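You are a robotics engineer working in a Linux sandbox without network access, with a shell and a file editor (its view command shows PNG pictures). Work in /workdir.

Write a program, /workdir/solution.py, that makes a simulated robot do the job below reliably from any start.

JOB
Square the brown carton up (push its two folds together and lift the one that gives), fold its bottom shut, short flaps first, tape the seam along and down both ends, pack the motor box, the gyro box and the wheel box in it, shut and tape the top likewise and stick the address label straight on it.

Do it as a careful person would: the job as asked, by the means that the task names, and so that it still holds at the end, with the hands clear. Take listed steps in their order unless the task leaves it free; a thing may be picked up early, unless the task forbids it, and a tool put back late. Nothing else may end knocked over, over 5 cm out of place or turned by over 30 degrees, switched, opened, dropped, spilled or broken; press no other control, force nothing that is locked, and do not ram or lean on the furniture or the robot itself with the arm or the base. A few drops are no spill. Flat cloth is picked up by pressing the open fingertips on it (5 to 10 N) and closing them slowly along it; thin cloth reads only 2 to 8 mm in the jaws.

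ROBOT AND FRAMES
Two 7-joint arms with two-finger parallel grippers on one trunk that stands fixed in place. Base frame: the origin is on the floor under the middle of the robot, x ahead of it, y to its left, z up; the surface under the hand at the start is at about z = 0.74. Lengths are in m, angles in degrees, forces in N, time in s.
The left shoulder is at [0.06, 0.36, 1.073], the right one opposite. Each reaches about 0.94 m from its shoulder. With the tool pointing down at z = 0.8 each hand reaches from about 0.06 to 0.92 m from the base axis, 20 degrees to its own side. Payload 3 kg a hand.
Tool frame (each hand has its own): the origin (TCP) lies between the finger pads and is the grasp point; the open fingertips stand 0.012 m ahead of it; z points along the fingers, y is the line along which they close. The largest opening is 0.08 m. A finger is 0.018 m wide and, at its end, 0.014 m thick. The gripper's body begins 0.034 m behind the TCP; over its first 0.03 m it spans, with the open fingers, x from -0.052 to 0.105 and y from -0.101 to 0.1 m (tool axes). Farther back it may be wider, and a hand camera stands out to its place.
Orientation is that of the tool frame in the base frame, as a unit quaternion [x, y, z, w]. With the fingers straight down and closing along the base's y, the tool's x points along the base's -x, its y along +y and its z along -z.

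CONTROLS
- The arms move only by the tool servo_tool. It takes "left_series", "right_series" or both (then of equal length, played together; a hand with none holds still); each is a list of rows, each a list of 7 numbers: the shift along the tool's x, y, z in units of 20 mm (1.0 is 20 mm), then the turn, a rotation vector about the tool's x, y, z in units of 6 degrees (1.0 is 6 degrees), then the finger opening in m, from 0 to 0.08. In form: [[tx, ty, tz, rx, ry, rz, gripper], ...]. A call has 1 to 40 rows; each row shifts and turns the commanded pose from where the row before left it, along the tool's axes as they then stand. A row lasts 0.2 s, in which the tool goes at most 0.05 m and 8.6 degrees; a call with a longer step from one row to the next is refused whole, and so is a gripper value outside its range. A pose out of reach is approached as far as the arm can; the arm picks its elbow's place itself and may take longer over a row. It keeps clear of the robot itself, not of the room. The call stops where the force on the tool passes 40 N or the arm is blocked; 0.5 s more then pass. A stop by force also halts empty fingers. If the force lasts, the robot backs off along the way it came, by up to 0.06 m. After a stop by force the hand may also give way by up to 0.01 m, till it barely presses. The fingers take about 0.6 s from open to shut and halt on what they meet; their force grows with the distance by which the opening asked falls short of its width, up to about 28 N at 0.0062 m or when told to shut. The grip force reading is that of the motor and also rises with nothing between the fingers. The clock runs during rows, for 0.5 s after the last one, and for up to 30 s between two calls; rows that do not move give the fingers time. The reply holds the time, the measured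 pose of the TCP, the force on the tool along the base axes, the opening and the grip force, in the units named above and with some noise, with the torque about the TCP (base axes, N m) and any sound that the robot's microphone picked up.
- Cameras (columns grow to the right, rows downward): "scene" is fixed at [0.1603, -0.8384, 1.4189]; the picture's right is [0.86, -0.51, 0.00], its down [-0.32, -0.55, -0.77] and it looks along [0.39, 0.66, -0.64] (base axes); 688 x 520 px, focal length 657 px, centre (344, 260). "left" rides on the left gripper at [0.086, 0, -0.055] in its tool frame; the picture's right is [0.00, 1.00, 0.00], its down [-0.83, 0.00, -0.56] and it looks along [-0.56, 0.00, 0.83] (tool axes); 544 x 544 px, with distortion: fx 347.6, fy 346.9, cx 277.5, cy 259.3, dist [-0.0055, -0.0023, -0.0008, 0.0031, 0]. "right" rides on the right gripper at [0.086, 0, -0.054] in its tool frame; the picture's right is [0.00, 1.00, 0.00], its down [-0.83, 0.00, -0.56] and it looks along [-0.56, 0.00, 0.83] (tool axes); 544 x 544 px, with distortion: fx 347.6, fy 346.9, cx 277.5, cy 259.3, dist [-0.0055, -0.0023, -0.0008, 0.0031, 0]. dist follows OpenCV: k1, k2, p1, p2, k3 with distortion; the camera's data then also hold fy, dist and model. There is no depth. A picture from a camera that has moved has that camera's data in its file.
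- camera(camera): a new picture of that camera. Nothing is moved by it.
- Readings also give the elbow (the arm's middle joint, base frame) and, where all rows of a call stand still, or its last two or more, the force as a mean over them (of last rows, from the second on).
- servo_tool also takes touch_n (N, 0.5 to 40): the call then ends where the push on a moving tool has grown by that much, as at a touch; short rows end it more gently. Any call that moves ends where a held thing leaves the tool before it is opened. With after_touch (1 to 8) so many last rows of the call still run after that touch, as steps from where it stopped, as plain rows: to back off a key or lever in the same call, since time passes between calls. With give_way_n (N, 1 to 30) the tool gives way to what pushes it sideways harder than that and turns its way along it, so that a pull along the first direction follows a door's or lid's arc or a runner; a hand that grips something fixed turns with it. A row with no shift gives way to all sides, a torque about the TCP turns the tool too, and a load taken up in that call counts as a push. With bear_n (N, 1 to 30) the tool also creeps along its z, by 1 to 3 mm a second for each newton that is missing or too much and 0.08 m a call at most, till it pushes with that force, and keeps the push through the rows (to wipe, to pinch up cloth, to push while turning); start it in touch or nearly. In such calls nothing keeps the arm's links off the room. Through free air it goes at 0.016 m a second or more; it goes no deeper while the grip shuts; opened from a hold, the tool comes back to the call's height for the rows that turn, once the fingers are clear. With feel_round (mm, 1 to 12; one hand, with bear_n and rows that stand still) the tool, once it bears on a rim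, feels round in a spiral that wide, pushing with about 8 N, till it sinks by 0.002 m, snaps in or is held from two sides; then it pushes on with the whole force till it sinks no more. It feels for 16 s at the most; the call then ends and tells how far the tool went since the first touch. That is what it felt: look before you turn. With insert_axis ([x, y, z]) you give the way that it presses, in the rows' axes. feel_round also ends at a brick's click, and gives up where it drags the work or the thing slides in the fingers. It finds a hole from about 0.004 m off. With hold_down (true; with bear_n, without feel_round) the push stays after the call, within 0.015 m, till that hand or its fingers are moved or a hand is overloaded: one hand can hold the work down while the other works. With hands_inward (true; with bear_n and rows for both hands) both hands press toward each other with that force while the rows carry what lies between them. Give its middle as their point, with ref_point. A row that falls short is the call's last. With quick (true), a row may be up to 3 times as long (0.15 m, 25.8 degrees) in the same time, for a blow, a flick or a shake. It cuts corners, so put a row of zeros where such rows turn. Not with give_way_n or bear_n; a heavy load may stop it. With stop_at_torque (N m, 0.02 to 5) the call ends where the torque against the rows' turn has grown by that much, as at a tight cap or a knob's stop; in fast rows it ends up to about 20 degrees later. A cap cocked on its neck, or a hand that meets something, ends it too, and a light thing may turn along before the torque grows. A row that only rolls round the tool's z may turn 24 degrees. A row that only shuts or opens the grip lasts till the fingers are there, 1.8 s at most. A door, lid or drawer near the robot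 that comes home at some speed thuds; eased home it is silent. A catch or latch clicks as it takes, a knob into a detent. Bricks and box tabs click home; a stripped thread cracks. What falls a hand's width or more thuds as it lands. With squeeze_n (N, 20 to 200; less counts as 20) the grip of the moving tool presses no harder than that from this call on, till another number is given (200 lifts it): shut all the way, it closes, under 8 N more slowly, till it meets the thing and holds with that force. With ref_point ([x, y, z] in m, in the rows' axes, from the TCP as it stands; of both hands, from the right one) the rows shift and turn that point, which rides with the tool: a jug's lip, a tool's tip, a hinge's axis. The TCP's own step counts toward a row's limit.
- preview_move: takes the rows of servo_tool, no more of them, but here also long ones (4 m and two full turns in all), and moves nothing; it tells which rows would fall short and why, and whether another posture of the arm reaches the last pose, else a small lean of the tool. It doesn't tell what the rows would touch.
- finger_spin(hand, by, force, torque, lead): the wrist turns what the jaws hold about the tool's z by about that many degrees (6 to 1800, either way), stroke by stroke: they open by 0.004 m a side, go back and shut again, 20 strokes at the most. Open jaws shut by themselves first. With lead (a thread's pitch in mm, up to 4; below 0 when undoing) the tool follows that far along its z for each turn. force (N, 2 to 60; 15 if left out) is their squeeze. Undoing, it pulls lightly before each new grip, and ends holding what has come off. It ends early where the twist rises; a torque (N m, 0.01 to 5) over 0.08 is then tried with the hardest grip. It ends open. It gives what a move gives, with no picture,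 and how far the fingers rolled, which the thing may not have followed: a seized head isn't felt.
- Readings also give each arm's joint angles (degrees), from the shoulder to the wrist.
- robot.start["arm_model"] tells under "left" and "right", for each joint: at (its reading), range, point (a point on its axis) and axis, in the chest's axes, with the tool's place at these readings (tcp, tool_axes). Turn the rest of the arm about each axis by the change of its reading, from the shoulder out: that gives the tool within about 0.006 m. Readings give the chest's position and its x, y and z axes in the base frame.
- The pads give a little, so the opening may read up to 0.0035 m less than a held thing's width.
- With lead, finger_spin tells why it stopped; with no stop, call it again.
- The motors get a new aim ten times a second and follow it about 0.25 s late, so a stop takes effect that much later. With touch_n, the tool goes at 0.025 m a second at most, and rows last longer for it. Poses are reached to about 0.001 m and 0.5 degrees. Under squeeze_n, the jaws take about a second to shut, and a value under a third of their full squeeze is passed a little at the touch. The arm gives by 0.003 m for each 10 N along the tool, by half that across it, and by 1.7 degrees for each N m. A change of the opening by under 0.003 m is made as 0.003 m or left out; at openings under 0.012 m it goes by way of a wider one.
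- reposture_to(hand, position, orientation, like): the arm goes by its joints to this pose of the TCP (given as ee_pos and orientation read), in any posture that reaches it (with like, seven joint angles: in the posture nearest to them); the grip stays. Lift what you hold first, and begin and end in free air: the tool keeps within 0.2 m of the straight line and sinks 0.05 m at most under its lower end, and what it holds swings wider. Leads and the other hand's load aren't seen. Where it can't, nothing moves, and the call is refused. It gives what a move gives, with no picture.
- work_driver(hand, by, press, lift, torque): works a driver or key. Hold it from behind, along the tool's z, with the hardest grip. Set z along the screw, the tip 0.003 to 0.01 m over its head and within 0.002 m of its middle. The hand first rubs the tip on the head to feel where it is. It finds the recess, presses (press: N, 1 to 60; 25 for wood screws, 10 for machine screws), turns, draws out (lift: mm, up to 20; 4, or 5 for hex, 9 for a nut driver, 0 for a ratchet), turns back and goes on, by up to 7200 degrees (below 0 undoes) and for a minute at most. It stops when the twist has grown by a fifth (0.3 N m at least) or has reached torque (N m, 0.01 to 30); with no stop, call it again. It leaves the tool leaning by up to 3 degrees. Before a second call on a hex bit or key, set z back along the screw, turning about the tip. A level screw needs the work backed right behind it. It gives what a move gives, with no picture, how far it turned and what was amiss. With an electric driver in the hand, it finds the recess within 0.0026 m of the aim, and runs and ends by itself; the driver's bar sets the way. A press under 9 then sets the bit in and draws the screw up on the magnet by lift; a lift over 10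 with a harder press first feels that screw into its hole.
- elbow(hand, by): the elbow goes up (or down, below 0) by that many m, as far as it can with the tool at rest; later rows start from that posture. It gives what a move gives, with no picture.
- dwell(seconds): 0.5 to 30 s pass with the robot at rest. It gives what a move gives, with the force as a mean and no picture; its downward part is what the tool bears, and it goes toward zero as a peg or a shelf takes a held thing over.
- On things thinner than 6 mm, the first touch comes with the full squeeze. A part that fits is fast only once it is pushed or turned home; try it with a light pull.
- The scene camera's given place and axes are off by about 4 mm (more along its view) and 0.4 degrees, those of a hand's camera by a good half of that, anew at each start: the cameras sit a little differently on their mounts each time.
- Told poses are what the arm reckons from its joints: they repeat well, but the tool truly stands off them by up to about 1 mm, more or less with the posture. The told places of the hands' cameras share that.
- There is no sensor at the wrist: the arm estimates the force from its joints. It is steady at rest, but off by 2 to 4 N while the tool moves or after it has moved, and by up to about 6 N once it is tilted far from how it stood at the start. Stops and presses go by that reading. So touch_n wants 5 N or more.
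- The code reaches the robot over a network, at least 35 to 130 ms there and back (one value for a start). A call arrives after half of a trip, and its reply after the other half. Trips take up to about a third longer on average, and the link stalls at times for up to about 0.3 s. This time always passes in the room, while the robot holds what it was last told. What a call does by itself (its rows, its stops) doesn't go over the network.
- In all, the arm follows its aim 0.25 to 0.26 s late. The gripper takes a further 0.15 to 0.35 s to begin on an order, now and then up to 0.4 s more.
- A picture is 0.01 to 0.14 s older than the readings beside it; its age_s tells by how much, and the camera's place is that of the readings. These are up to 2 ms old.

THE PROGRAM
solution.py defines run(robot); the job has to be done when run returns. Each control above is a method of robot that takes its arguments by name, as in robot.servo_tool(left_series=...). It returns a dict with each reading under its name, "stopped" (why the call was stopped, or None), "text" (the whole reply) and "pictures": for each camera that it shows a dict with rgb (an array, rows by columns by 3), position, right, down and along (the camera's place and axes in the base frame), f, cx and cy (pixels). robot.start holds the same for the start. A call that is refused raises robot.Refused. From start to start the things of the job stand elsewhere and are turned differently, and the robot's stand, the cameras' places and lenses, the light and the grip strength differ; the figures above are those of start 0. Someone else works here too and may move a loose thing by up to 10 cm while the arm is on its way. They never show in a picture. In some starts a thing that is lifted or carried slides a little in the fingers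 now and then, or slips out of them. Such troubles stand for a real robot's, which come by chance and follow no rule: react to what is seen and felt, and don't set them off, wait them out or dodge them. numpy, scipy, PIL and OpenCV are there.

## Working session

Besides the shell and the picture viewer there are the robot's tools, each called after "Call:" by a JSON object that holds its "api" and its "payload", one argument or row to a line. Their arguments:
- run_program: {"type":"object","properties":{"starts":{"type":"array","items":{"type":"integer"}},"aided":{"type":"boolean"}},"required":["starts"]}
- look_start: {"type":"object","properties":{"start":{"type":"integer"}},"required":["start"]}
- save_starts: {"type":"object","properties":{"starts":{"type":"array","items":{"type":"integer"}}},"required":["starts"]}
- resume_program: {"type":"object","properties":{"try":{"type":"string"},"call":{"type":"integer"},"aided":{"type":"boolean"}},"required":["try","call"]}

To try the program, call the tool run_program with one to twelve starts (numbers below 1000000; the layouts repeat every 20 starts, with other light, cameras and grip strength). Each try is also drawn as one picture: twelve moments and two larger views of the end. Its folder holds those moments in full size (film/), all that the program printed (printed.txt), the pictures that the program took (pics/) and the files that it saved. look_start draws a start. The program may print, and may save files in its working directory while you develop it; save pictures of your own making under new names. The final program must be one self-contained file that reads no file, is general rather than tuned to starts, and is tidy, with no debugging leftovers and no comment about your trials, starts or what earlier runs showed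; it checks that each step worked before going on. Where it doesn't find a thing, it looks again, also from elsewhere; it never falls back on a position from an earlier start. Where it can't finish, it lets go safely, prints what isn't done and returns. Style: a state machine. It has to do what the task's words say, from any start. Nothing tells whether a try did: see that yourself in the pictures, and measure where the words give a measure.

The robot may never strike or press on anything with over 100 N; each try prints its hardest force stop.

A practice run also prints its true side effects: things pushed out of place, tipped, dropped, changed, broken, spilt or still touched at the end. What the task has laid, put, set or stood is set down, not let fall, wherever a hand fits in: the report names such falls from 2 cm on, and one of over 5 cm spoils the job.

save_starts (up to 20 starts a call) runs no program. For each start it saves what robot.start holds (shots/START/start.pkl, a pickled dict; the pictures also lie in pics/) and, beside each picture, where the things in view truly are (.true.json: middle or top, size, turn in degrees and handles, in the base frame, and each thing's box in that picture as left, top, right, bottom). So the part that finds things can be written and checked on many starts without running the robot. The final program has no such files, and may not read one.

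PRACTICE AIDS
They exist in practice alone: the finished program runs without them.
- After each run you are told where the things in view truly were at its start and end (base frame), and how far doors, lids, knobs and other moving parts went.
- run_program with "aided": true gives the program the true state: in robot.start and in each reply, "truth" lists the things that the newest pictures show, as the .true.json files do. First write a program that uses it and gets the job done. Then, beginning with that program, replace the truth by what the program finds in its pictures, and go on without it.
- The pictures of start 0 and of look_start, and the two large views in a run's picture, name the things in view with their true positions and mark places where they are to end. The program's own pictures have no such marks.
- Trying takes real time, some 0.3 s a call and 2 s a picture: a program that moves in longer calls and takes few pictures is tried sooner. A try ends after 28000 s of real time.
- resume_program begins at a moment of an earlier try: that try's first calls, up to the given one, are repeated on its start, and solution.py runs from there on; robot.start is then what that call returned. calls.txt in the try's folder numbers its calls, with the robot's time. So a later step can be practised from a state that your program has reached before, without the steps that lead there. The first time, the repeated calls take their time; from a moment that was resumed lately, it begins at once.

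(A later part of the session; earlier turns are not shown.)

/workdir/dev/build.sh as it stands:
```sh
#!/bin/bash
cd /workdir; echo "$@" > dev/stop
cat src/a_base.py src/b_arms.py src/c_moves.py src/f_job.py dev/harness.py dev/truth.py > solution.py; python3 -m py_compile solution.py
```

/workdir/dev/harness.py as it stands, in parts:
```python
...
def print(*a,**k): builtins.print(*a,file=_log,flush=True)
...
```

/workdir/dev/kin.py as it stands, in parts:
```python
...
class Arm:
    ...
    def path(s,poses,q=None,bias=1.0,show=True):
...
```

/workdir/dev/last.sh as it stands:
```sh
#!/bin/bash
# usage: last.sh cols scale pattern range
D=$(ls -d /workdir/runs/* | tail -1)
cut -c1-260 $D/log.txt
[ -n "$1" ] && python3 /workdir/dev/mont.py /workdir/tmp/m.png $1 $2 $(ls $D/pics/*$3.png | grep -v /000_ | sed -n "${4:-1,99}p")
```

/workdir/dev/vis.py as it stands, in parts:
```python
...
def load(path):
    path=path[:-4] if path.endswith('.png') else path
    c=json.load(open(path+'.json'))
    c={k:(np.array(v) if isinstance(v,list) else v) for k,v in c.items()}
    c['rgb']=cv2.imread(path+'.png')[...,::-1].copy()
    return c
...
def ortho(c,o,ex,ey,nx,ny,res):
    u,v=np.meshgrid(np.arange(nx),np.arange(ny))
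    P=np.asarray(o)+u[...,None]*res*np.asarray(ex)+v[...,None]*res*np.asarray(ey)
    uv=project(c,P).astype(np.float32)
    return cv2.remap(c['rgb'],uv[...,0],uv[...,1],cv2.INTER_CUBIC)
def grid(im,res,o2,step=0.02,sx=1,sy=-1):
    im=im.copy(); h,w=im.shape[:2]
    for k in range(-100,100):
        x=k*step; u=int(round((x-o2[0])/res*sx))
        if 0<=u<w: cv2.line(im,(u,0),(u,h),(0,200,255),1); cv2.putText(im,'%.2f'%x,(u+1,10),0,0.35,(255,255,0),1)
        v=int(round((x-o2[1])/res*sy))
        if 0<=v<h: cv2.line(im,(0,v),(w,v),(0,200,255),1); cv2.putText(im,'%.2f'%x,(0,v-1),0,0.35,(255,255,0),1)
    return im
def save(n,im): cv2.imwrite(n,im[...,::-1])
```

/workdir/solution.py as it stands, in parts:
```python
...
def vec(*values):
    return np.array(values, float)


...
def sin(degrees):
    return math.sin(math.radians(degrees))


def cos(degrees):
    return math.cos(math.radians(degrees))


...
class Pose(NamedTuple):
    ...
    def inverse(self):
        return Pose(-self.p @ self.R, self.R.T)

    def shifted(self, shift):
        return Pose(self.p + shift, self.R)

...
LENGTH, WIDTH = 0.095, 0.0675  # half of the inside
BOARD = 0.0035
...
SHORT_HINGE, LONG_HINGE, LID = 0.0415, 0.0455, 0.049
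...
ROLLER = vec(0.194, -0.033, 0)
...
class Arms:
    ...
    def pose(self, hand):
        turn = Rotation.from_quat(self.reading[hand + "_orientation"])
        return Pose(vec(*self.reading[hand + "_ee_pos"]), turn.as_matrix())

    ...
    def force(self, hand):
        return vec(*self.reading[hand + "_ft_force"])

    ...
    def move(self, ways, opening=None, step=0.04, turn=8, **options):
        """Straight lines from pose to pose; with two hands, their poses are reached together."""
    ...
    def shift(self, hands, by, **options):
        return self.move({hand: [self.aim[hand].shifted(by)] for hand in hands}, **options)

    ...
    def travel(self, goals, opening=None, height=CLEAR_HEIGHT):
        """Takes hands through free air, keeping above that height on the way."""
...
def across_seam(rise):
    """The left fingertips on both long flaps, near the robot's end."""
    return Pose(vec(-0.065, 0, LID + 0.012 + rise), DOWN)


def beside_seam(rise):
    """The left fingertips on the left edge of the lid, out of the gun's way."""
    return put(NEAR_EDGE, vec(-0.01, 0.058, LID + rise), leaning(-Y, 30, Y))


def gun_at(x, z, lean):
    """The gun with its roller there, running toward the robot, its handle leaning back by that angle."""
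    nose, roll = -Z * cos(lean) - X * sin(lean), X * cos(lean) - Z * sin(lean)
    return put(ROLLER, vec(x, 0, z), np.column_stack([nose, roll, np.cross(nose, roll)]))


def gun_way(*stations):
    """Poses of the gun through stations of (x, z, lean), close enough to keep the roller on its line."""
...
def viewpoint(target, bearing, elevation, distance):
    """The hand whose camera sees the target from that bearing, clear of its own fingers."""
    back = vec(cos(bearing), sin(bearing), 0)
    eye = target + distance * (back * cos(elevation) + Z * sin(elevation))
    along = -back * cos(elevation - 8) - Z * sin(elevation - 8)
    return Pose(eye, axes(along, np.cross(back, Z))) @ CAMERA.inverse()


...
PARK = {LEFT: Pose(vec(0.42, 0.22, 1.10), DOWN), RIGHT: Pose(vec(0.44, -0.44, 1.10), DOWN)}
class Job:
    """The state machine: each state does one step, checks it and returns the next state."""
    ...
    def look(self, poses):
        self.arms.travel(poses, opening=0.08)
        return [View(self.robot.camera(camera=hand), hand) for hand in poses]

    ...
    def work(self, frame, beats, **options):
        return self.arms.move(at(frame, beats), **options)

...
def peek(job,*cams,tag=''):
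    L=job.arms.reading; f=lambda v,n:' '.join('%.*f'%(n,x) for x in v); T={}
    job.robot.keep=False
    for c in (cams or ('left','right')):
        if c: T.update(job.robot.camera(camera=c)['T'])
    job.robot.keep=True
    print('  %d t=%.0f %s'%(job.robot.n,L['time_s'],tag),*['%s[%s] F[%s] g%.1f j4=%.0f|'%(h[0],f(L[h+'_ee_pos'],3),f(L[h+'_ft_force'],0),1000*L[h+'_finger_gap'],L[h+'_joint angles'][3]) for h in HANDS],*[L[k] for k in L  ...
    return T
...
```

View /workdir/runs/029_start6/film.png

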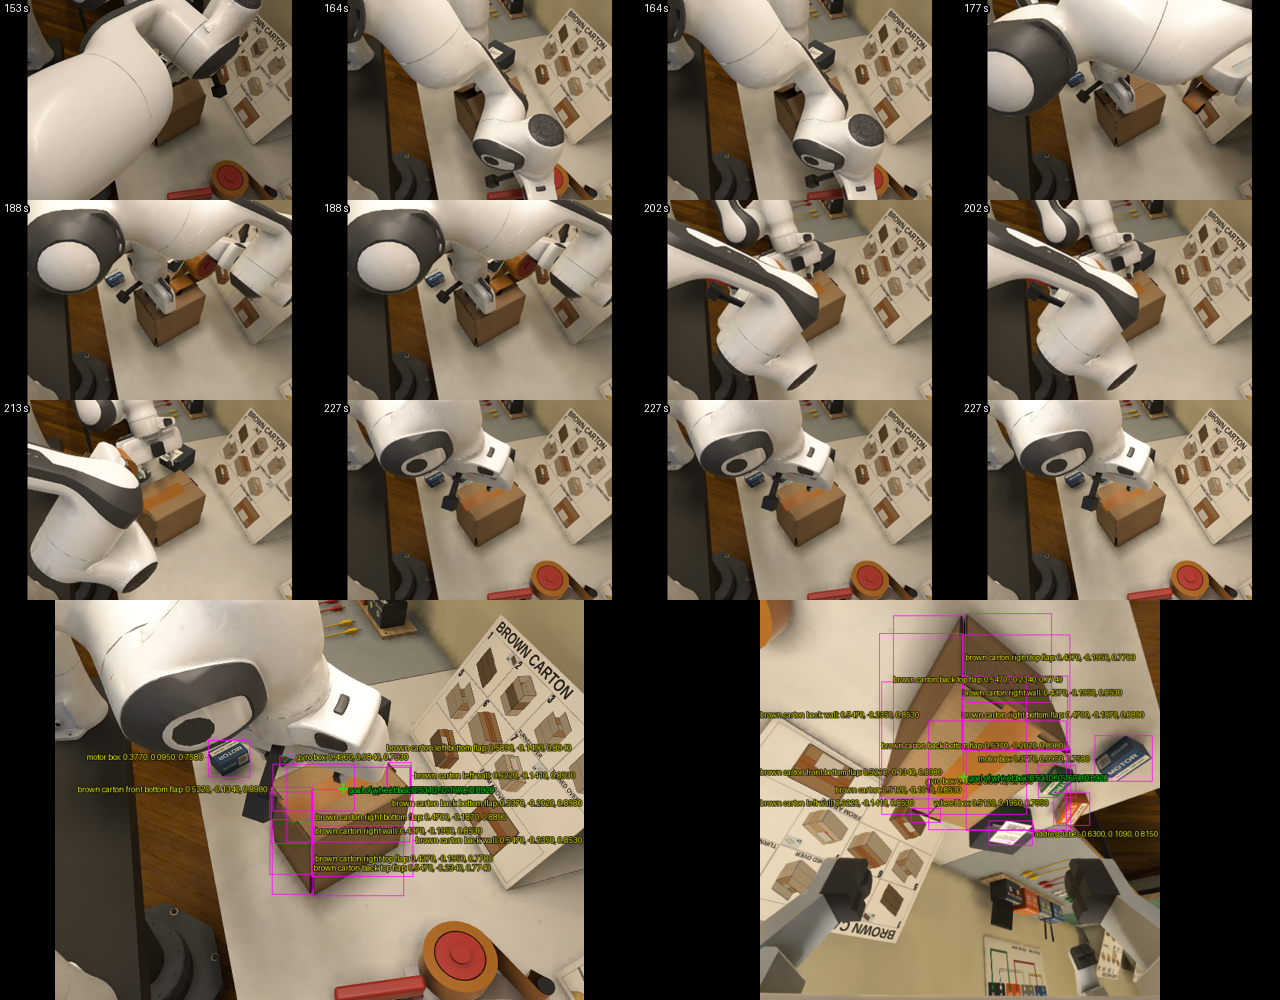

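```bash
cd /workdir; ls runs/029_start6/pics | tail; dev/last.sh 2 1 '' > /dev/null; cat dev/mont.py
```

```text
158_left.json
158_left.png
159_right.json
159_right.png
import sys,cv2,numpy as np
def mont(files,out,cols=3,scale=1.0):
    ims=[cv2.imread(f) for f in files]
    ims=[cv2.resize(i,None,fx=scale,fy=scale,interpolation=cv2.INTER_CUBIC if scale>1 else cv2.INTER_AREA) for i in ims]
    h=max(i.shape[0] for i in ims); w=max(i.shape[1] for i in ims)
    cols=min(cols,len(ims))
    rows=(len(ims)+cols-1)//cols
    g=np.zeros((rows*h,cols*w,3),np.uint8)
    for k,(i,f) in enumerate(zip(ims,files)):
        cv2.putText(i,f.split('/')[-1][:-4],(4,16),0,0.5,(0,255,255),1)
        g[k//cols*h:k//cols*h+i.shape[0],k%cols*w:k%cols*w+i.shape[1]]=i
    cv2.imwrite(out,g)
if __name__=='__main__':
    mont(sys.argv[4:],sys.argv[1],int(sys.argv[2]),float(sys.argv[3]))
```

```bash
cd /workdir; python3 dev/mont.py tmp/m.png 2 1.4 runs/029_start6/pics/158_left.png runs/029_start6/pics/159_right.png; cat runs/029_start6/calls.txt | tail -30 | cut -c1-200
```

```text
98 169.5 s servo_tool
99 170.7 s servo_tool
100 171.8 s dwell
101 176.8 s servo_tool
102 180.8 s servo_tool
103 182.0 s servo_tool
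104 185.4 s servo_tool
105 188.2 s servo_tool
106 189.6 s servo_tool
107 193.5 s servo_tool
108 194.9 s servo_tool
109 196.0 s dwell
110 201.9 s servo_tool
111 203.7 s servo_tool
112 204.8 s servo_tool
113 206.0 s servo_tool
114 207.2 s servo_tool
115 208.2 s servo_tool
116 209.8 s servo_tool
117 210.9 s servo_tool
118 211.9 s servo_tool
119 213.0 s dwell
120 214.6 s servo_tool
121 219.6 s servo_tool
122 221.7 s servo_tool
123 222.9 s servo_tool
124 223.9 s servo_tool
125 227.3 s servo_tool
126 227.3 s camera
127 227.4 s camera
```

View /workdir/tmp/m.png

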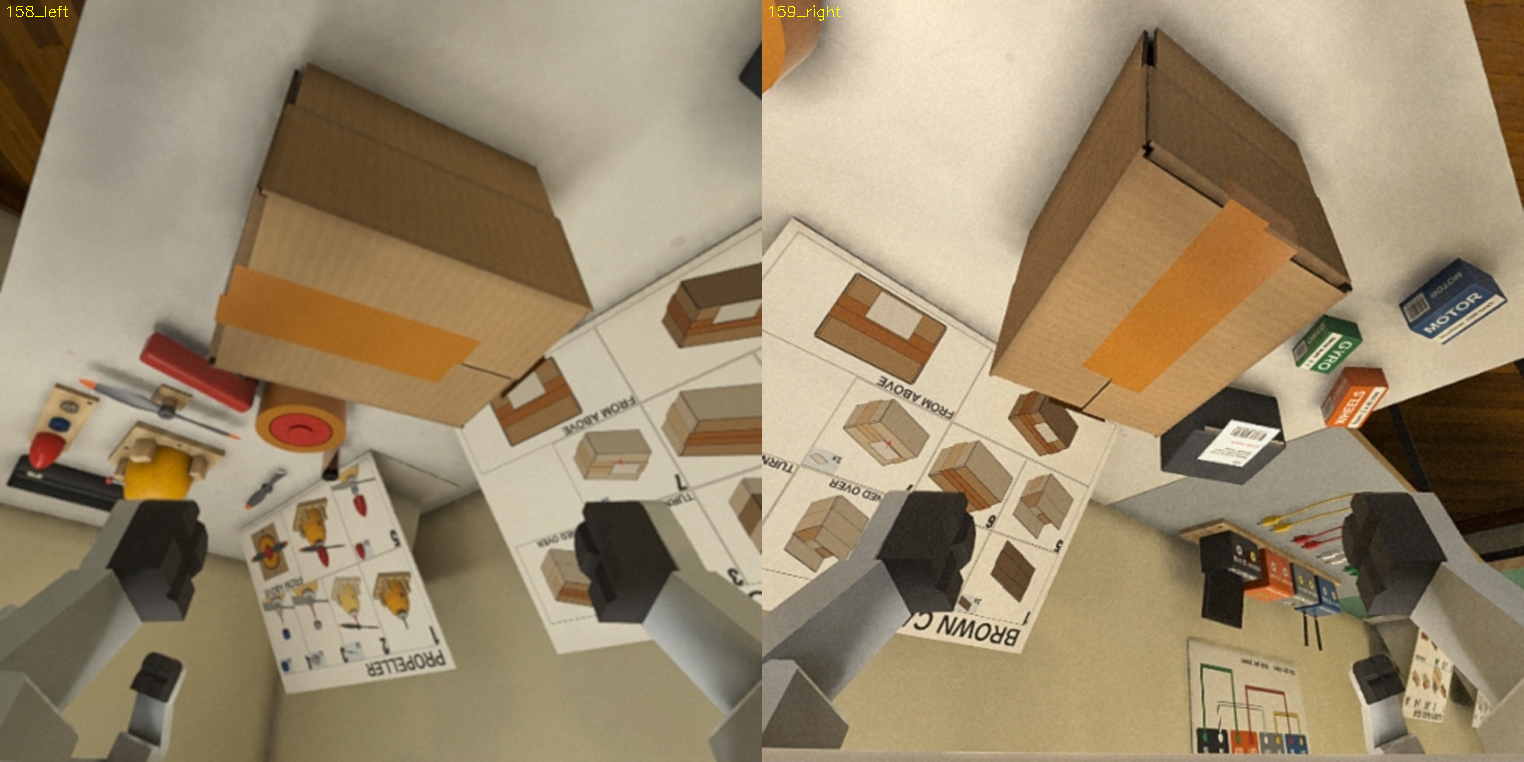

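```bash
cd /workdir; cat > dev/x2.py <<'E'

PRESS=0.004
def roller_now(self):
    g=self.carton.inverse()@self.arms.pose(RIGHT)@self.hold.inverse()
    return 'roller %s'%(np.round(1000*g(ROLLER),1))
def xrun(self,*stations):
    self.arms.move({RIGHT: [self.carton @ pose @ self.hold for pose in gun_way(*stations)]})
    peek(self,None,tag='%s %s'%(np.round(vec(*stations[-1])*[1000,1000,1]),roller_now(self)))
def steps(self,*st):
    for a,b in zip(st,st[1:]): xrun(self,a,b)
def tape(self):
    arms, carton = self.arms, self.carton
    end, top = LENGTH + BOARD, LID; press=PRESS
    arms.travel({RIGHT: (carton @ gun_at(end - 0.02, top + 0.07, 0) @ self.hold).shifted(-0.18 * carton.R[:, 1])}, height=1.1)
    arms.move({RIGHT: [carton @ gun_at(*s) @ self.hold for s in ((end + 0.03, top + 0.06, 10), (end + 0.025, top - 0.055, 20))]}, step=0.025)
    self.work(carton, [{LEFT: across_seam(-0.015)}], step=0.005)
    corner = [(end + press * cos(a), top + press * sin(a), 20) for a in range(0, 91, 45)]
    steps(self,(end + 0.025, top - 0.055, 20),(end + 0.016, top - 0.055, 20),(end + 0.01, top - 0.055, 20),(end + press, top - 0.055, 20),(end + press, top - 0.035, 20),(end + press, top - 0.015, 20),*corner,
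       (end-0.01,top+press,20),(end-0.02,top+press,20),(end-0.04,top+press,20),(end-0.075,top+press,20))
    self.work(carton, [{LEFT: across_seam(0.05)}], step=0.015)
    self.work(carton, [{LEFT: across_seam(0.05).shifted(0.12 * Y)}, {LEFT: beside_seam(0.04).shifted(0.05 * Y)}, {LEFT: beside_seam(0.01)}], opening=0.08)
    self.work(carton, [{LEFT: beside_seam(-0.012)}], step=0.005)
    return self.tape2
def tape2(self):
    arms, carton = self.arms, self.carton
    end, top = LENGTH + BOARD, LID; press=PRESS
    steps(self,(end - 0.075, top + press, 20), (-end + 0.03, top + press, -20), (-end, top + press, -45),*[(-end - press * sin(a), top + press * cos(a), -55) for a in (45,90)],
      *[(-end-press,top-d,-55) for d in (0.01,0.02,0.035,0.05)],*[(-end-press,top-0.05,a) for a in range(-50,-19,5)],(-end-0.015,top-0.05,-20),(-end-0.04,top-0.05,-20))
    arms.shift([RIGHT], 0.12 * Z); peek(self,None)
    self.work(carton, [{LEFT: beside_seam(0.05)}])
    return self.put_gun_back
Job.tape=tape; Job.tape2=tape2
_pgb=Job.put_gun_back
def put_gun_back(self):
    _pgb(self)
    self.arms.travel({LEFT:PARK[LEFT]})
    self.look({RIGHT:viewpoint(self.carton(vec(0.09,0,0.02)),self.carton.yaw-50,50,0.2)})
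    self.arms.travel({RIGHT:PARK[RIGHT]})
    self.look({LEFT:viewpoint(self.carton(vec(-0.09,0,0.02)),self.carton.yaw+150,40,0.2)})
Job.put_gun_back=put_gun_back
E
dev/build.sh; cat dev/x2.py >> solution.py
```

```text
(no output)
```

Call:
{"api": "resume_program", "payload": {
  "try": "028_start6",
  "call": 100,
  "aided": true
}}

```text
start 6: the program ran to its end; ended at 257 s after 55 calls; force stops 0; side effects: parcel right is still touched; parcel right top is still touched; picture: runs/030_start6/film.png
truly, at the start (base frame, m): brown carton middle [0.498, -0.112, 0.742], turned -95.0 degrees; motor box middle [0.377, 0.095, 0.758], turned -157.0 degrees; brown carton inside top [0.46, -0.108, 0.811], turned -95.0 degrees; gyro box middle [0.496, 0.084, 0.753], turned 31.0 degrees; wheel box middle [0.512, 0.195, 0.755], turned -133.0 degrees; address label middle [0.63, 0.109, 0.815], turned -59.0 degrees; label feeder middle [0.663, 0.128, 0.777], turned -59.0 degrees; brown carton back wall middle [0.486, -0.246, 0.75], turned to 178.0 degrees (shut 90.0, open 0.0); brown carton right wall middle [0.483, -0.274, 0.744], turned to 2.0 degrees (shut 90.0, open 0.0); brown carton back bottom flap middle [0.407, -0.238, 0.75], turned to 0.0 degrees (shut 90.0, open 0.0); brown carton right bottom flap middle [0.408, -0.266, 0.744], turned to -0.0 degrees (shut 90.0, open 0.0); brown carton back top flap middle [0.564, -0.253, 0.75], turned to 0.0 degrees (shut 90.0, open 0.0); brown carton right top flap middle [0.558, -0.28, 0.744], turned to -0.0 degrees (shut 90.0, open 0.0); brown carton front bottom flap middle [0.42, -0.104, 0.742], turned to 0.0 degrees (shut 90.0, open 0.0); brown carton left wall middle [0.501, -0.084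, 0.748], turned to 2.0 degrees (shut 90.0, open 0.0); brown carton front top flap middle [0.577, -0.119, 0.742], turned to 0.0 degrees (shut 90.0, open 0.0)
truly, at the end (base frame, m): brown carton middle [0.214, -0.182, 0.821], turned -153.0 degrees; motor box middle [0.377, 0.095, 0.758], turned -157.0 degrees; brown carton inside top [0.218, -0.246, 0.868], turned -153.0 degrees; gyro box middle [0.496, 0.084, 0.753], turned 31.0 degrees; wheel box middle [0.512, 0.195, 0.755], turned -133.0 degrees; address label middle [0.63, 0.109, 0.815], turned -59.0 degrees; brown carton left bottom flap middle [0.264, -0.221, 0.898], turned to 89.6 degrees (shut 90.0, open 0.0); brown carton front bottom flap middle [0.203, -0.214, 0.866], turned to 89.6 degrees (shut 90.0, open 0.0); brown carton back bottom flap middle [0.223, -0.28, 0.879], turned to 89.6 degrees (shut 90.0, open 0.0); brown carton left wall middle [0.312, -0.208, 0.88], turned to 88.1 degrees (shut 90.0, open 0.0); brown carton right bottom flap middle [0.168, -0.273, 0.836], turned to 97.2 degrees (shut 90.0, open 0.0); brown carton back wall middle [0.258, -0.311, 0.847], turned to 91.9 degrees (shut 90.0, open 0.0); brown carton right wall middle [0.16, -0.285, 0.788], turned to 88.1 degrees (shut 90.0, open 0.0); brown carton left top flap middle [0.351, -0.208, 0.815], turned to 0.0 degrees (shut 90.0, open 0.0); brown carton back top flap middle [0.299, -0.311, 0.779], turned to 1.0 degrees (shut 90.0, open 0.0); brown carton right top flap middle [0.199, -0.285, 0.724], turned to -0.0 degrees (shut 90.0, open 0.0)
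truly, parts that move: brown carton back wall turns from 90 (shut) to 0 (open) degrees: 178 at the start, 91.7 to 178 on the way, 91.9 at the end; brown carton right wall turns from 90 (shut) to 0 (open) degrees: 2 at the start, 2 to 88.3 on the way, 88.1 at the end; brown carton back bottom flap turns from 90 (shut) to 0 (open) degrees: 0 at the start, 0 to 90.3 on the way, 89.6 at the end; brown carton right bottom flap turns from 90 (shut) to 0 (open) degrees: -0 at the start, -0 to 97.6 on the way, 97.2 at the end; brown carton back top flap turns from 90 (shut) to 0 (open) degrees: 0 at the start, 0 to 1.1 on the way, 1 at the end; brown carton right top flap turns from 90 (shut) to 0 (open) degrees: -0 at the start, -0 to -0 on the way, -0 at the end; brown carton front bottom flap turns from 90 (shut) to 0 (open) degrees: 0 at the start, 0 to 90.4 on the way, 89.6 at the end; brown carton left wall turns from 90 (shut) to 0 (open) degrees: 2 at the start, 2 to 88.3 on the way, 88.1 at the end
```

```bash
cd /workdir; dev/last.sh 2 1 '' 3,4 | sed 's/l\[[^]]*\] F/lF/; s/g[0-9.]* j4=[0-9]*|//; s/r\[[^]]*\] F/rF/'
```

```text
resumed /workdir/runs/028_start6/ck_100_tape.pkl
  104 t=183 [114.  -6.  20.] roller [112.4  -0.2  -4.7] lF[-0 -1 16]  rF[-1 -2 -6] g21.8 j4=74| 
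  105 t=183 [108.  -6.  20.] roller [110.8  -0.   -5.7] lF[-0 -1 16]  rF[2 0 -6] g21.8 j4=76| 
  106 t=184 [103.  -6.  20.] roller [108.9  -0.2  -7.5] lF[-1 -0 17]  rF[4 1 -6] g21.8 j4=77| 
  107 t=185 [103.  14.  20.] roller [108.   -0.4  12.7] lF[-1 -1 16]  rF[3 -0 -8] g22.2 j4=78| rip 
  108 t=186 [103.  34.  20.] roller [107.5  -0.6  32.3] lF[-1 -1 16]  rF[3 -1 -8] g22.2 j4=78| rip 
  109 t=188 [103.  49.  20.] roller [106.   -0.1  49. ] lF[-0 -1 16]  rF[2 -0 -5] g22.2 j4=78| rip 
  110 t=188 [101.  52.  20.] roller [102.3   0.1  52.8] lF[0 -1 16]  rF[1 -0 -6] g21.8 j4=79| 
  111 t=189 [98. 53. 20.] roller [101.1   0.2  54.2] lF[-0 -1 16]  rF[4 -0 -4] g21.8 j4=79| 
  112 t=190 [89. 53. 20.] roller [96.6  0.6 56.2] lF[0 -1 16]  rF[10 1 4] g22.2 j4=82| 
  113 t=191 [78. 53. 20.] roller [88.6  0.9 57.6] lF[0 -1 16]  rF[10 3 7] g23.4 j4=85| 
  114 t=192 [58. 53. 20.] roller [70.5  1.9 61.8] lF[0 -1 16]  rF[12 3 18] g25.4 j4=90| 
  115 t=194 [24. 53. 20.] roller [35.2 -0.2 50.3] lF[-4 -2 18]  rF[10 2 -6] g30.8 j4=99| rip 
== tape2 call 119 t=202
  120 t=206 [-68.  53. -20.] roller [-72.   -0.1  53.5] lF[1 0 2]  rF[-0 -1 -6] g21.8 j4=143| 
  121 t=208 [-98.  53. -45.] roller [-100.9    0.2   54. ] lF[0 1 1]  rF[-2 -3 -5] g21.8 j4=160| 
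  122 t=209 [-101.   52.  -55.] roller [-102.4   -1.    53.9] lF[0 2 1]  rF[1 -1 -4] g21.8 j4=164| 
  123 t=210 [-103.   49.  -55.] roller [-106.3   -0.6   47.4] lF[0 2 1]  rF[-1 -0 -6] g21.8 j4=164| rip 
  124 t=211 [-103.   39.  -55.] roller [-104.2   -0.8   39.3] lF[0 2 0]  rF[-1 -0 -4] g21.8 j4=164| 
  125 t=212 [-103.   29.  -55.] roller [-105.7   -0.7   28. ] lF[0 2 0]  rF[-1 -1 -5] g21.8 j4=164| snap 
  126 t=213 [-103.   14.  -55.] roller [-104.    -1.4   14.5] lF[0 2 0]  rF[-2 0 -4] g21.8 j4=163| 
  127 t=214 [-103.   -1.  -55.] roller [-105.7   -1.4   -2. ] lF[0 2 0]  rF[-3 -2 -5] g21.8 j4=163| 
  128 t=215 [-103.   -1.  -50.] roller [-103.5    0.3   -0.1] lF[1 1 0]  rF[-4 -1 -7] g21.8 j4=161| 
  129 t=216 [-103.   -1.  -45.] roller [-104.    -0.1   -0.3] lF[1 2 0]  rF[-2 -1 -7] g21.8 j4=160| 
  130 t=217 [-103.   -1.  -40.] roller [-103.9    0.5   -0. ] lF[1 2 0]  rF[-2 -0 -6] g21.8 j4=158| 
  131 t=218 [-103.   -1.  -35.] roller [-103.6   -0.3   -0.3] lF[2 2 0]  rF[-2 -1 -6] g21.8 j4=156| 
  132 t=219 [-103.   -1.  -30.] roller [-102.9    0.2   -0.2] lF[2 2 -0]  rF[-3 -0 -6] g21.8 j4=153| 
  133 t=220 [-103.   -1.  -25.] roller [-103.6    0.1   -0.8] lF[2 2 0]  rF[-2 0 -7] g21.8 j4=151| 
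  134 t=221 [-103.   -1.  -20.] roller [-103.8   -0.9   -0.2] lF[2 2 0]  rF[-2 -2 -7] g21.8 j4=148| 
  135 t=222 [-114.   -1.  -20.] roller [-114.6   -0.6   -0.6] lF[1 1 0]  rF[-1 -2 -7] g21.8 j4=150| 
  136 t=224 [-138.   -1.  -20.] roller [-140.9   -0.4   -1.3] lF[1 2 -0]  rF[-1 -1 -7] g21.8 j4=154| 
  137 t=225  lF[1 2 0]  rF[-2 -1 -6] g21.8 j4=152| 
== put_gun_back call 139 t=227
   truth  bbf=89.7 fbf=89.7 lbf=89.6 lw=88.2 rbf=97.2 | C [0.214, -0.183, 0.821] yaw -153.0 tilt 78
   NOTE 152 ['left hand out of reach, approached as far as the arm can: row 13 (row 13: the arm would meet the other arm; short by 0.021 m and 1.0 degrees)']
Traceback (most recent call last):
  File "solution.py", line 685, in run
    try: state=state()
               ~~~~~^^
  File "solution.py", line 726, in put_gun_back
    self.look({LEFT:viewpoint(self.carton(vec(-0.09,0,0.02)),self.carton.yaw+150,40,0.2)})
    ~~~~~~~~~^^^^^^^^^^^^^^^^^^^^^^^^^^^^^^^^^^^^^^^^^^^^^^^^^^^^^^^^^^^^^^^^^^^^^^^^^^^^^
  File "solution.py", line 415, in look
    self.arms.travel(poses, opening=0.08)
    ~~~~~~~~~~~~~~~~^^^^^^^^^^^^^^^^^^^^^
  File "solution.py", line 254, in travel
    self.move(ways, opening=opening, step=0.048, turn=8.4)
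    ~~~~~~~~~^^^^^^^^^^^^^^^^^^^^^^^^^^^^^^^^^^^^^^^^^^^^^
  File "solution.py", line 224, in move
    return self.play(paths, **options)
           ~~~~~~~~~^^^^^^^^^^^^^^^^^^
  File "solution.py", line 208, in play
    raise Trouble("a pose was out of reach")
<run_path>.Trouble: a pose was out of reach

  155 t=257  lF[4 0 -2]  rF[-0 -0 -1] g80.0 j4=144|  bbf=89.6 fbf=89.6 lbf=89.6 lw=88.1 rbf=97.2 | C [0.214, -0.182, 0.821] yaw -153.0 tilt 78
```

View /workdir/tmp/m.png

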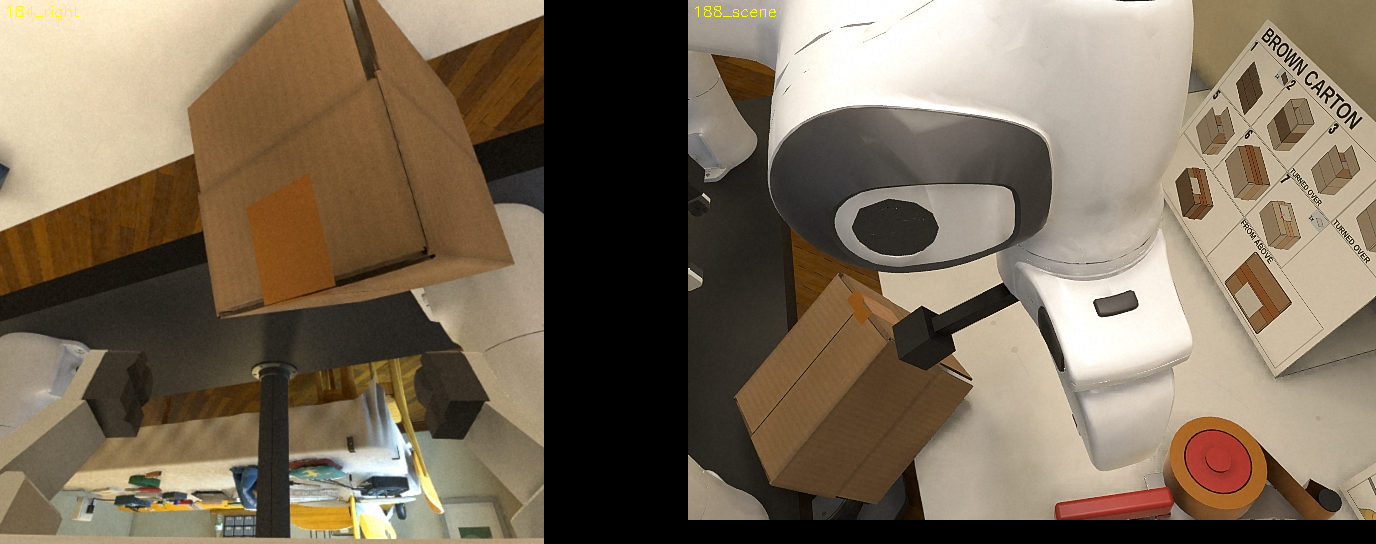

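```bash
cd /workdir; python3 - <<'E'
import cv2,numpy as np
a=cv2.imread('runs/029_start6/pics/159_right.png')[80:240,280:440]; b=cv2.imread('runs/030_start6/pics/184_right.png')[150:330,200:380]
cv2.imwrite('tmp/m.png',np.hstack([cv2.resize(a,(640,640),interpolation=cv2.INTER_CUBIC),cv2.resize(b,(640,640),interpolation=cv2.INTER_CUBIC)]))
E
grep -n -i -B2 -A22 'def tape' dev/e15.py | head -70; cat runs/023*/log.txt | cut -c1-200 | head -50
```

```text
resumed /workdir/runs/022_start6/ck_top.pkl
end t=187 l[0.5221 -0.1136 0.9141] F[-1.6 0.4 6.9] M[-0.17 0.02 0.14] g79.6| r[0.3175 -0.1673 1.0777] F[-4.2 -0.5 -0.4] M[0.76 0.43 -0.46] g21.8| 'rip, rip'
[-18.8, -36.3, 14.5, 174.0, 90.3, 101.0, -0.7]
   OFF right [0.0224 0.0011 0.0193] ['right hand out of reach, approached as far as the arm can: row 1 (row 1: joint 4 at its end (1 is at the shoulder); short by 0.006 m and 1.0 degrees)']
corner t=188 l[0.5222 -0.1131 0.9141] F[-1.9 0.8 6.9] M[-0.13 -0.02 0.14] g79.6| r[0.3175 -0.1674 1.0777] F[-4.6 0.0 -0.4] M[0.71 0.25 -0.55] g21.8|
   OFF right [0.0217 0.0007 0.018 ] []
down t=190 l[0.5234 -0.1125 0.9143] F[0.3 2.0 7.6] M[-0.02 -0.04 0.06] g79.6| r[0.3178 -0.1678 1.0514] F[-0.8 -1.5 -6.6] M[0.47 0.70 -0.58] g21.8|
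   OFF right [0.0181 0.0009 0.0177] []
down t=192 l[0.5237 -0.1122 0.9143] F[1.9 0.8 6.0] M[-0.10 -0.01 0.18] g79.6| r[0.3142 -0.1676 1.0161] F[-2.1 -1.5 -5.3] M[0.32 0.75 -0.43] g21.8| 'snap, rip, snap'
[-19.3, -21.4, 15.9, 173.3, 88.5, 97.2, -14.8]
   truth bbf=90.2 fbf=90.4 ftf=0.8 lbf=90.2 lw=89 rbf=99.1 rw=89 | C [0.549, -0.228, 0.853] yaw 9.0 tilt 90
== mark down call 163
   OFF right [0.0192 0.001  0.0171] []
tilt -42 t=194 l[0.5236 -0.1123 0.9143] F[1.5 0.7 6.0] M[-0.12 0.05 0.20] g79.6| r[0.3294 -0.1675 1.0254] F[-1.7 -2.1 -7.1] M[0.41 0.55 -0.77] g21.8|
   OFF right [0.0198 0.001  0.0154] []
tilt -37 t=196 l[0.5235 -0.1124 0.9143] F[0.6 1.7 7.7] M[-0.10 0.05 0.24] g79.6| r[0.3449 -0.1675 1.0322] F[-2.3 -0.5 -7.2] M[0.47 0.63 -0.48] g21.8|
   OFF right [0.0202 0.0012 0.0147] []
tilt -32 t=197 l[0.5233 -0.1124 0.9143] F[-0.7 1.8 8.6] M[-0.12 0.04 0.37] g79.6| r[0.3609 -0.1673 1.0387] F[-2.3 -0.1 -7.3] M[0.47 0.51 -0.74] g21.8|
   OFF right [0.0189 0.0007 0.0136] []
tilt -27 t=198 l[0.5233 -0.1124 0.9143] F[1.3 0.7 6.1] M[-0.11 0.04 0.26] g79.6| r[0.3757 -0.1678 1.0434] F[-7.7 -0.6 -3.5] M[0.39 0.89 -0.72] g21.8|
   OFF right [0.018  0.0011 0.0139] []
tilt -22 t=199 l[0.5233 -0.1124 0.9142] F[1.9 0.3 5.7] M[-0.12 0.05 0.25] g79.6| r[0.3914 -0.1674 1.0481] F[-11.3 -1.4 5.7] M[0.47 1.34 -0.59] g22.2|
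   OFF right [0.0185 0.0011 0.0144] []
tilt -17 t=200 l[0.5232 -0.1123 0.9142] F[1.8 0.7 6.0] M[-0.11 0.03 0.22] g79.6| r[0.4088 -0.1674 1.0516] F[-12.7 -2.2 11.7] M[0.45 1.42 -0.56] g22.6|
   OFF right [0.0206 0.001  0.0115] []
away t=202 l[0.5233 -0.1124 0.9142] F[1.6 0.5 5.8] M[-0.11 0.04 0.24] g79.6| r[0.4009 -0.1675 1.0487] F[-3.3 -1.4 -2.5] M[0.43 0.74 -0.26] g22.2|
   OFF right [0.0209 0.001  0.0121] []
away t=203 l[0.5233 -0.1124 0.9142] F[0.9 1.0 6.6] M[-0.10 0.04 0.22] g79.6| r[0.3912 -0.1675 1.0493] F[-1.4 -0.9 -5.9] M[0.61 0.62 -0.46] g21.8|
   OFF right [0.0201 0.0011 0.0132] []
away t=204 l[0.5233 -0.1124 0.9143] F[1.2 0.2 6.0] M[-0.13 0.04 0.19] g79.6| r[0.3804 -0.1674 1.0504] F[-1.0 -0.8 -6.3] M[0.70 0.51 -0.49] g21.8|
   OFF right [0.0203 0.0008 0.0142] []
away t=205 l[0.5232 -0.1125 0.9143] F[1.4 1.0 6.2] M[-0.11 0.06 0.24] g79.6| r[0.3706 -0.1677 1.0514] F[-0.8 -1.1 -6.1] M[0.63 0.53 -0.49] g21.8|
   truth bbf=90.2 btf=-0.8 fbf=90.3 ftf=1.1 lw=89 rbf=99.1 rw=89 | C [0.548, -0.228, 0.853] yaw 9.0 tilt 90
```

View /workdir/tmp/m.png

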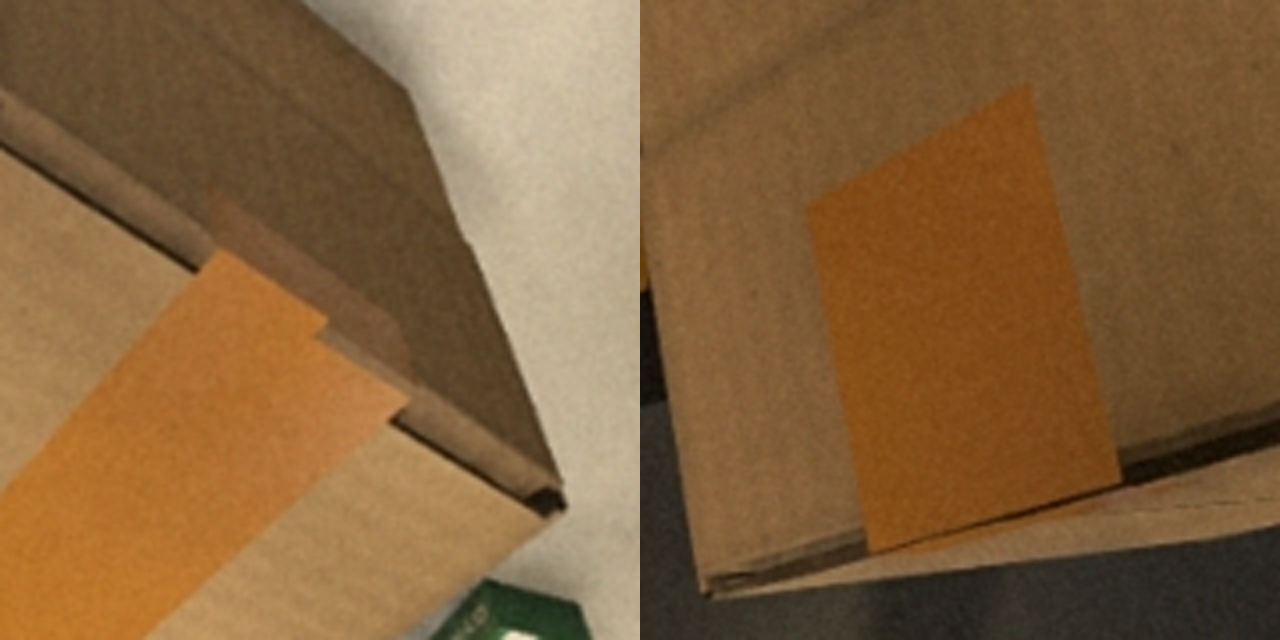

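```bash
cd /workdir; ls runs/028_start6/data runs/028_start6/pics; python3 - <<'E'
import sys; sys.path.insert(0,'dev')
import pickle,glob,cv2,numpy as np,vis
f=sorted(glob.glob('runs/028_start6/data/*right.pkl'))[-1]; d=pickle.load(open(f,'rb')); c={k:(np.array(v) if isinstance(v,list) else v) for k,v in d['pic'].items()}; c['rgb']=cv2.imdecode(d['png'],1)
g=d['T']['red tape gun']; print(g)
a=np.radians(g['yaw']); ex=np.array([np.cos(a),np.sin(a),0]); ey=np.array([-np.sin(a),np.cos(a),0]); o=np.array(g['centre'])-0.0523*ex-0.0173*ey
res=0.0004
o[2]=0.795
im=vis.ortho(c,o-0.12*ex+0.11*ey,ex,-ey,900,480,res); im=vis.grid(im,res,(-0.12,0.11),0.02)
raw=cv2.resize(c['rgb'],(480,480))
vis.save('tmp/m.png',np.hstack([im,raw]))
E
```

```text
runs/028_start6/data:
092_take_gun_left.pkl
093_take_gun_right.pkl
095_take_gun_right.pkl

runs/028_start6/pics:
116_left.json
116_left.png
117_right.json
117_right.png
119_right.json
119_right.png
128_scene.json
128_scene.png
129_left.json
129_left.png
130_right.json
130_right.png
{'name': 'red tape gun', 'centre': [0.59, -0.449, 0.769], 'size': [0.307, 0.125, 0.058], 'yaw': -9.0, 'tilt': 0, 'foot_top_z': [0.74, 0.798], 'handles': [[0.495, -0.451, 0.769]]}
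```

View /workdir/tmp/m.png

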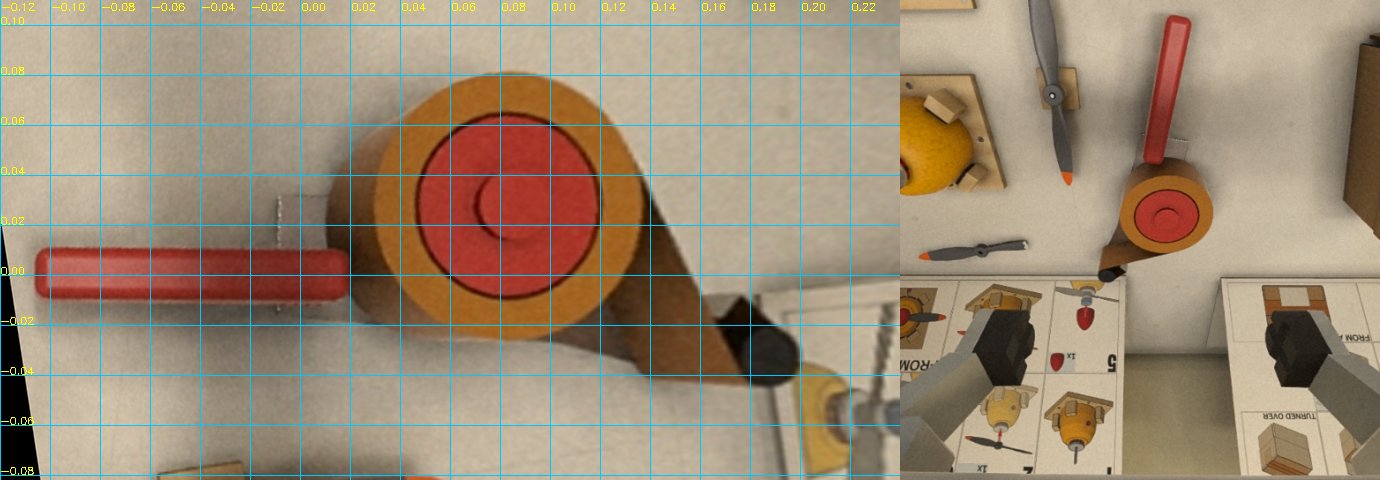

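```bash
cd /workdir; cat > dev/x3.py <<'E'

def roller_now(self):
    g=self.carton.inverse()@self.arms.pose(RIGHT)@self.hold.inverse()
    return np.round(1000*g(ROLLER),1)
def say(self,s):
    L=self.arms.reading
    print(self.robot.n,np.round(vec(*s)*[1000,1000,1],1),'roller',roller_now(self),'F',np.round(self.arms.force(RIGHT)@self.carton.R,1),'M',np.round(vec(*L['right_ft_torque'])@self.carton.R,2),'g%.1f'%(1000*L['right_finger_gap']),'lFz %.0f'%self.arms.force(LEFT)[2],self.arms.heard); self.arms.heard=''
def go(self,*st):
    for s in st:
        way=[self.carton @ pose @ self.hold for pose in gun_way(self.st,s)]; self.st=s
        self.arms.move({RIGHT: way+way[-1:]*3}); say(self,s)
def tape(self):
    arms, carton = self.arms, self.carton
    end, top = LENGTH + BOARD, LID
    arms.travel({RIGHT: (carton @ gun_at(end - 0.02, top + 0.07, 0) @ self.hold).shifted(-0.18 * carton.R[:, 1])}, height=1.1)
    self.work(carton, [{LEFT: across_seam(-0.015)}], step=0.005)
    self.st=(0.085,top+0.03,10)
    arms.move({RIGHT: [carton @ gun_at(*self.st) @ self.hold]}, step=0.025)
    for lean in (10,):
        go(self,*[(0.085,top+h,lean) for h in (0.016,0.012,0.010,0.008,0.006,0.004,0.002)])
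    go(self,(0.075,top+0.002,10),(0.065,top+0.004,10),(0.055,top+0.006,10),(0.045,top+0.006,10))
    go(self,*[(0.045,top+0.004,a) for a in (15,20,25,30,35,40,45,50,55)])
    go(self,*[(0.045,top+h,45) for h in (0.008,0.012,0.016,0.025,0.04,0.06)])
    return None
Job.tape=tape
E
dev/build.sh; cat dev/x3.py >> solution.py
```

```text
(no output)
```

Call:
{"api": "resume_program", "payload": {
  "try": "028_start6",
  "call": 100,
  "aided": true
}}

```text
start 6: the program ran to its end; ended at 209 s after 25 calls; force stops 1, the hardest at 44 N; side effects: parcel back bottom is still touched; parcel front bottom is still touched; parcel gun is still touched; picture: runs/031_start6/film.png
truly, at the start (base frame, m): brown carton middle [0.498, -0.112, 0.742], turned -95.0 degrees; motor box middle [0.377, 0.095, 0.758], turned -157.0 degrees; brown carton inside top [0.46, -0.108, 0.811], turned -95.0 degrees; gyro box middle [0.496, 0.084, 0.753], turned 31.0 degrees; wheel box middle [0.512, 0.195, 0.755], turned -133.0 degrees; address label middle [0.63, 0.109, 0.815], turned -59.0 degrees; label feeder middle [0.663, 0.128, 0.777], turned -59.0 degrees; brown carton back wall middle [0.486, -0.246, 0.75], turned to 178.0 degrees (shut 90.0, open 0.0); brown carton right wall middle [0.483, -0.274, 0.744], turned to 2.0 degrees (shut 90.0, open 0.0); brown carton back bottom flap middle [0.407, -0.238, 0.75], turned to 0.0 degrees (shut 90.0, open 0.0); brown carton right bottom flap middle [0.408, -0.266, 0.744], turned to -0.0 degrees (shut 90.0, open 0.0); brown carton back top flap middle [0.564, -0.253, 0.75], turned to 0.0 degrees (shut 90.0, open 0.0); brown carton right top flap middle [0.558, -0.28, 0.744], turned to -0.0 degrees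 (shut 90.0, open 0.0); brown carton front bottom flap middle [0.42, -0.104, 0.742], turned to 0.0 degrees (shut 90.0, open 0.0); brown carton left wall middle [0.501, -0.084, 0.748], turned to 2.0 degrees (shut 90.0, open 0.0); brown carton front top flap middle [0.577, -0.119, 0.742], turned to 0.0 degrees (shut 90.0, open 0.0)
truly, at the end (base frame, m): brown carton middle [0.513, -0.101, 0.853], turned -164.0 degrees; brown carton inside top [0.532, -0.167, 0.892], turned -164.0 degrees; gyro box middle [0.496, 0.084, 0.753], turned 31.0 degrees; wheel box middle [0.512, 0.195, 0.755], turned -133.0 degrees; address label middle [0.63, 0.109, 0.815], turned -59.0 degrees; brown carton right bottom flap middle [0.47, -0.186, 0.889], turned to 97.6 degrees (shut 90.0, open 0.0); brown carton right wall middle [0.437, -0.195, 0.853], turned to 88.2 degrees (shut 90.0, open 0.0); brown carton back bottom flap middle [0.538, -0.202, 0.897], turned to 90.6 degrees (shut 90.0, open 0.0); brown carton front bottom flap middle [0.522, -0.134, 0.897], turned to 90.5 degrees (shut 90.0, open 0.0); red tape gun middle [0.701, -0.119, 0.969], turned -164.0 degrees; brown carton back wall middle [0.547, -0.235, 0.853], turned to 91.8 degrees (shut 90.0, open 0.0); brown carton left bottom flap middle [0.59, -0.15, 0.892], turned to 93.0 degrees (shut 90.0, open 0.0); brown carton right top flap middle [0.437, -0.195, 0.778], turned to -0.0 degrees (shut 90.0, open 0.0); brown carton back top flap middle [0.547, -0.235, 0.774], turned to 0.5 degrees (shut 90.0, open 0.0); brown carton left wall middle [0.623, -0.141, 0.853], turned to 88.2 degrees (shut 90.0, open 0.0); brown carton left top flap middle [0.623, -0.141, 0.778], turned to -0.0 degrees (shut 90.0, open 0.0)
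truly, parts that move: brown carton back wall turns from 90 (shut) to 0 (open) degrees: 178 at the start, 91.7 to 178 on the way, 91.8 at the end; brown carton right wall turns from 90 (shut) to 0 (open) degrees: 2 at the start, 2 to 88.3 on the way, 88.2 at the end; brown carton back bottom flap turns from 90 (shut) to 0 (open) degrees: 0 at the start, 0 to 90.7 on the way, 90.6 at the end; brown carton right bottom flap turns from 90 (shut) to 0 (open) degrees: -0 at the start, -0 to 97.6 on the way, 97.6 at the end; brown carton back top flap turns from 90 (shut) to 0 (open) degrees: 0 at the start, 0 to 0.5 on the way, 0.5 at the end; brown carton right top flap turns from 90 (shut) to 0 (open) degrees: -0 at the start, -0 to -0 on the way, -0 at the end; brown carton front bottom flap turns from 90 (shut) to 0 (open) degrees: 0 at the start, 0 to 90.5 on the way, 90.5 at the end; brown carton left wall turns from 90 (shut) to 0 (open) degrees: 2 at the start, 2 to 88.3 on the way, 88.2 at the end
```

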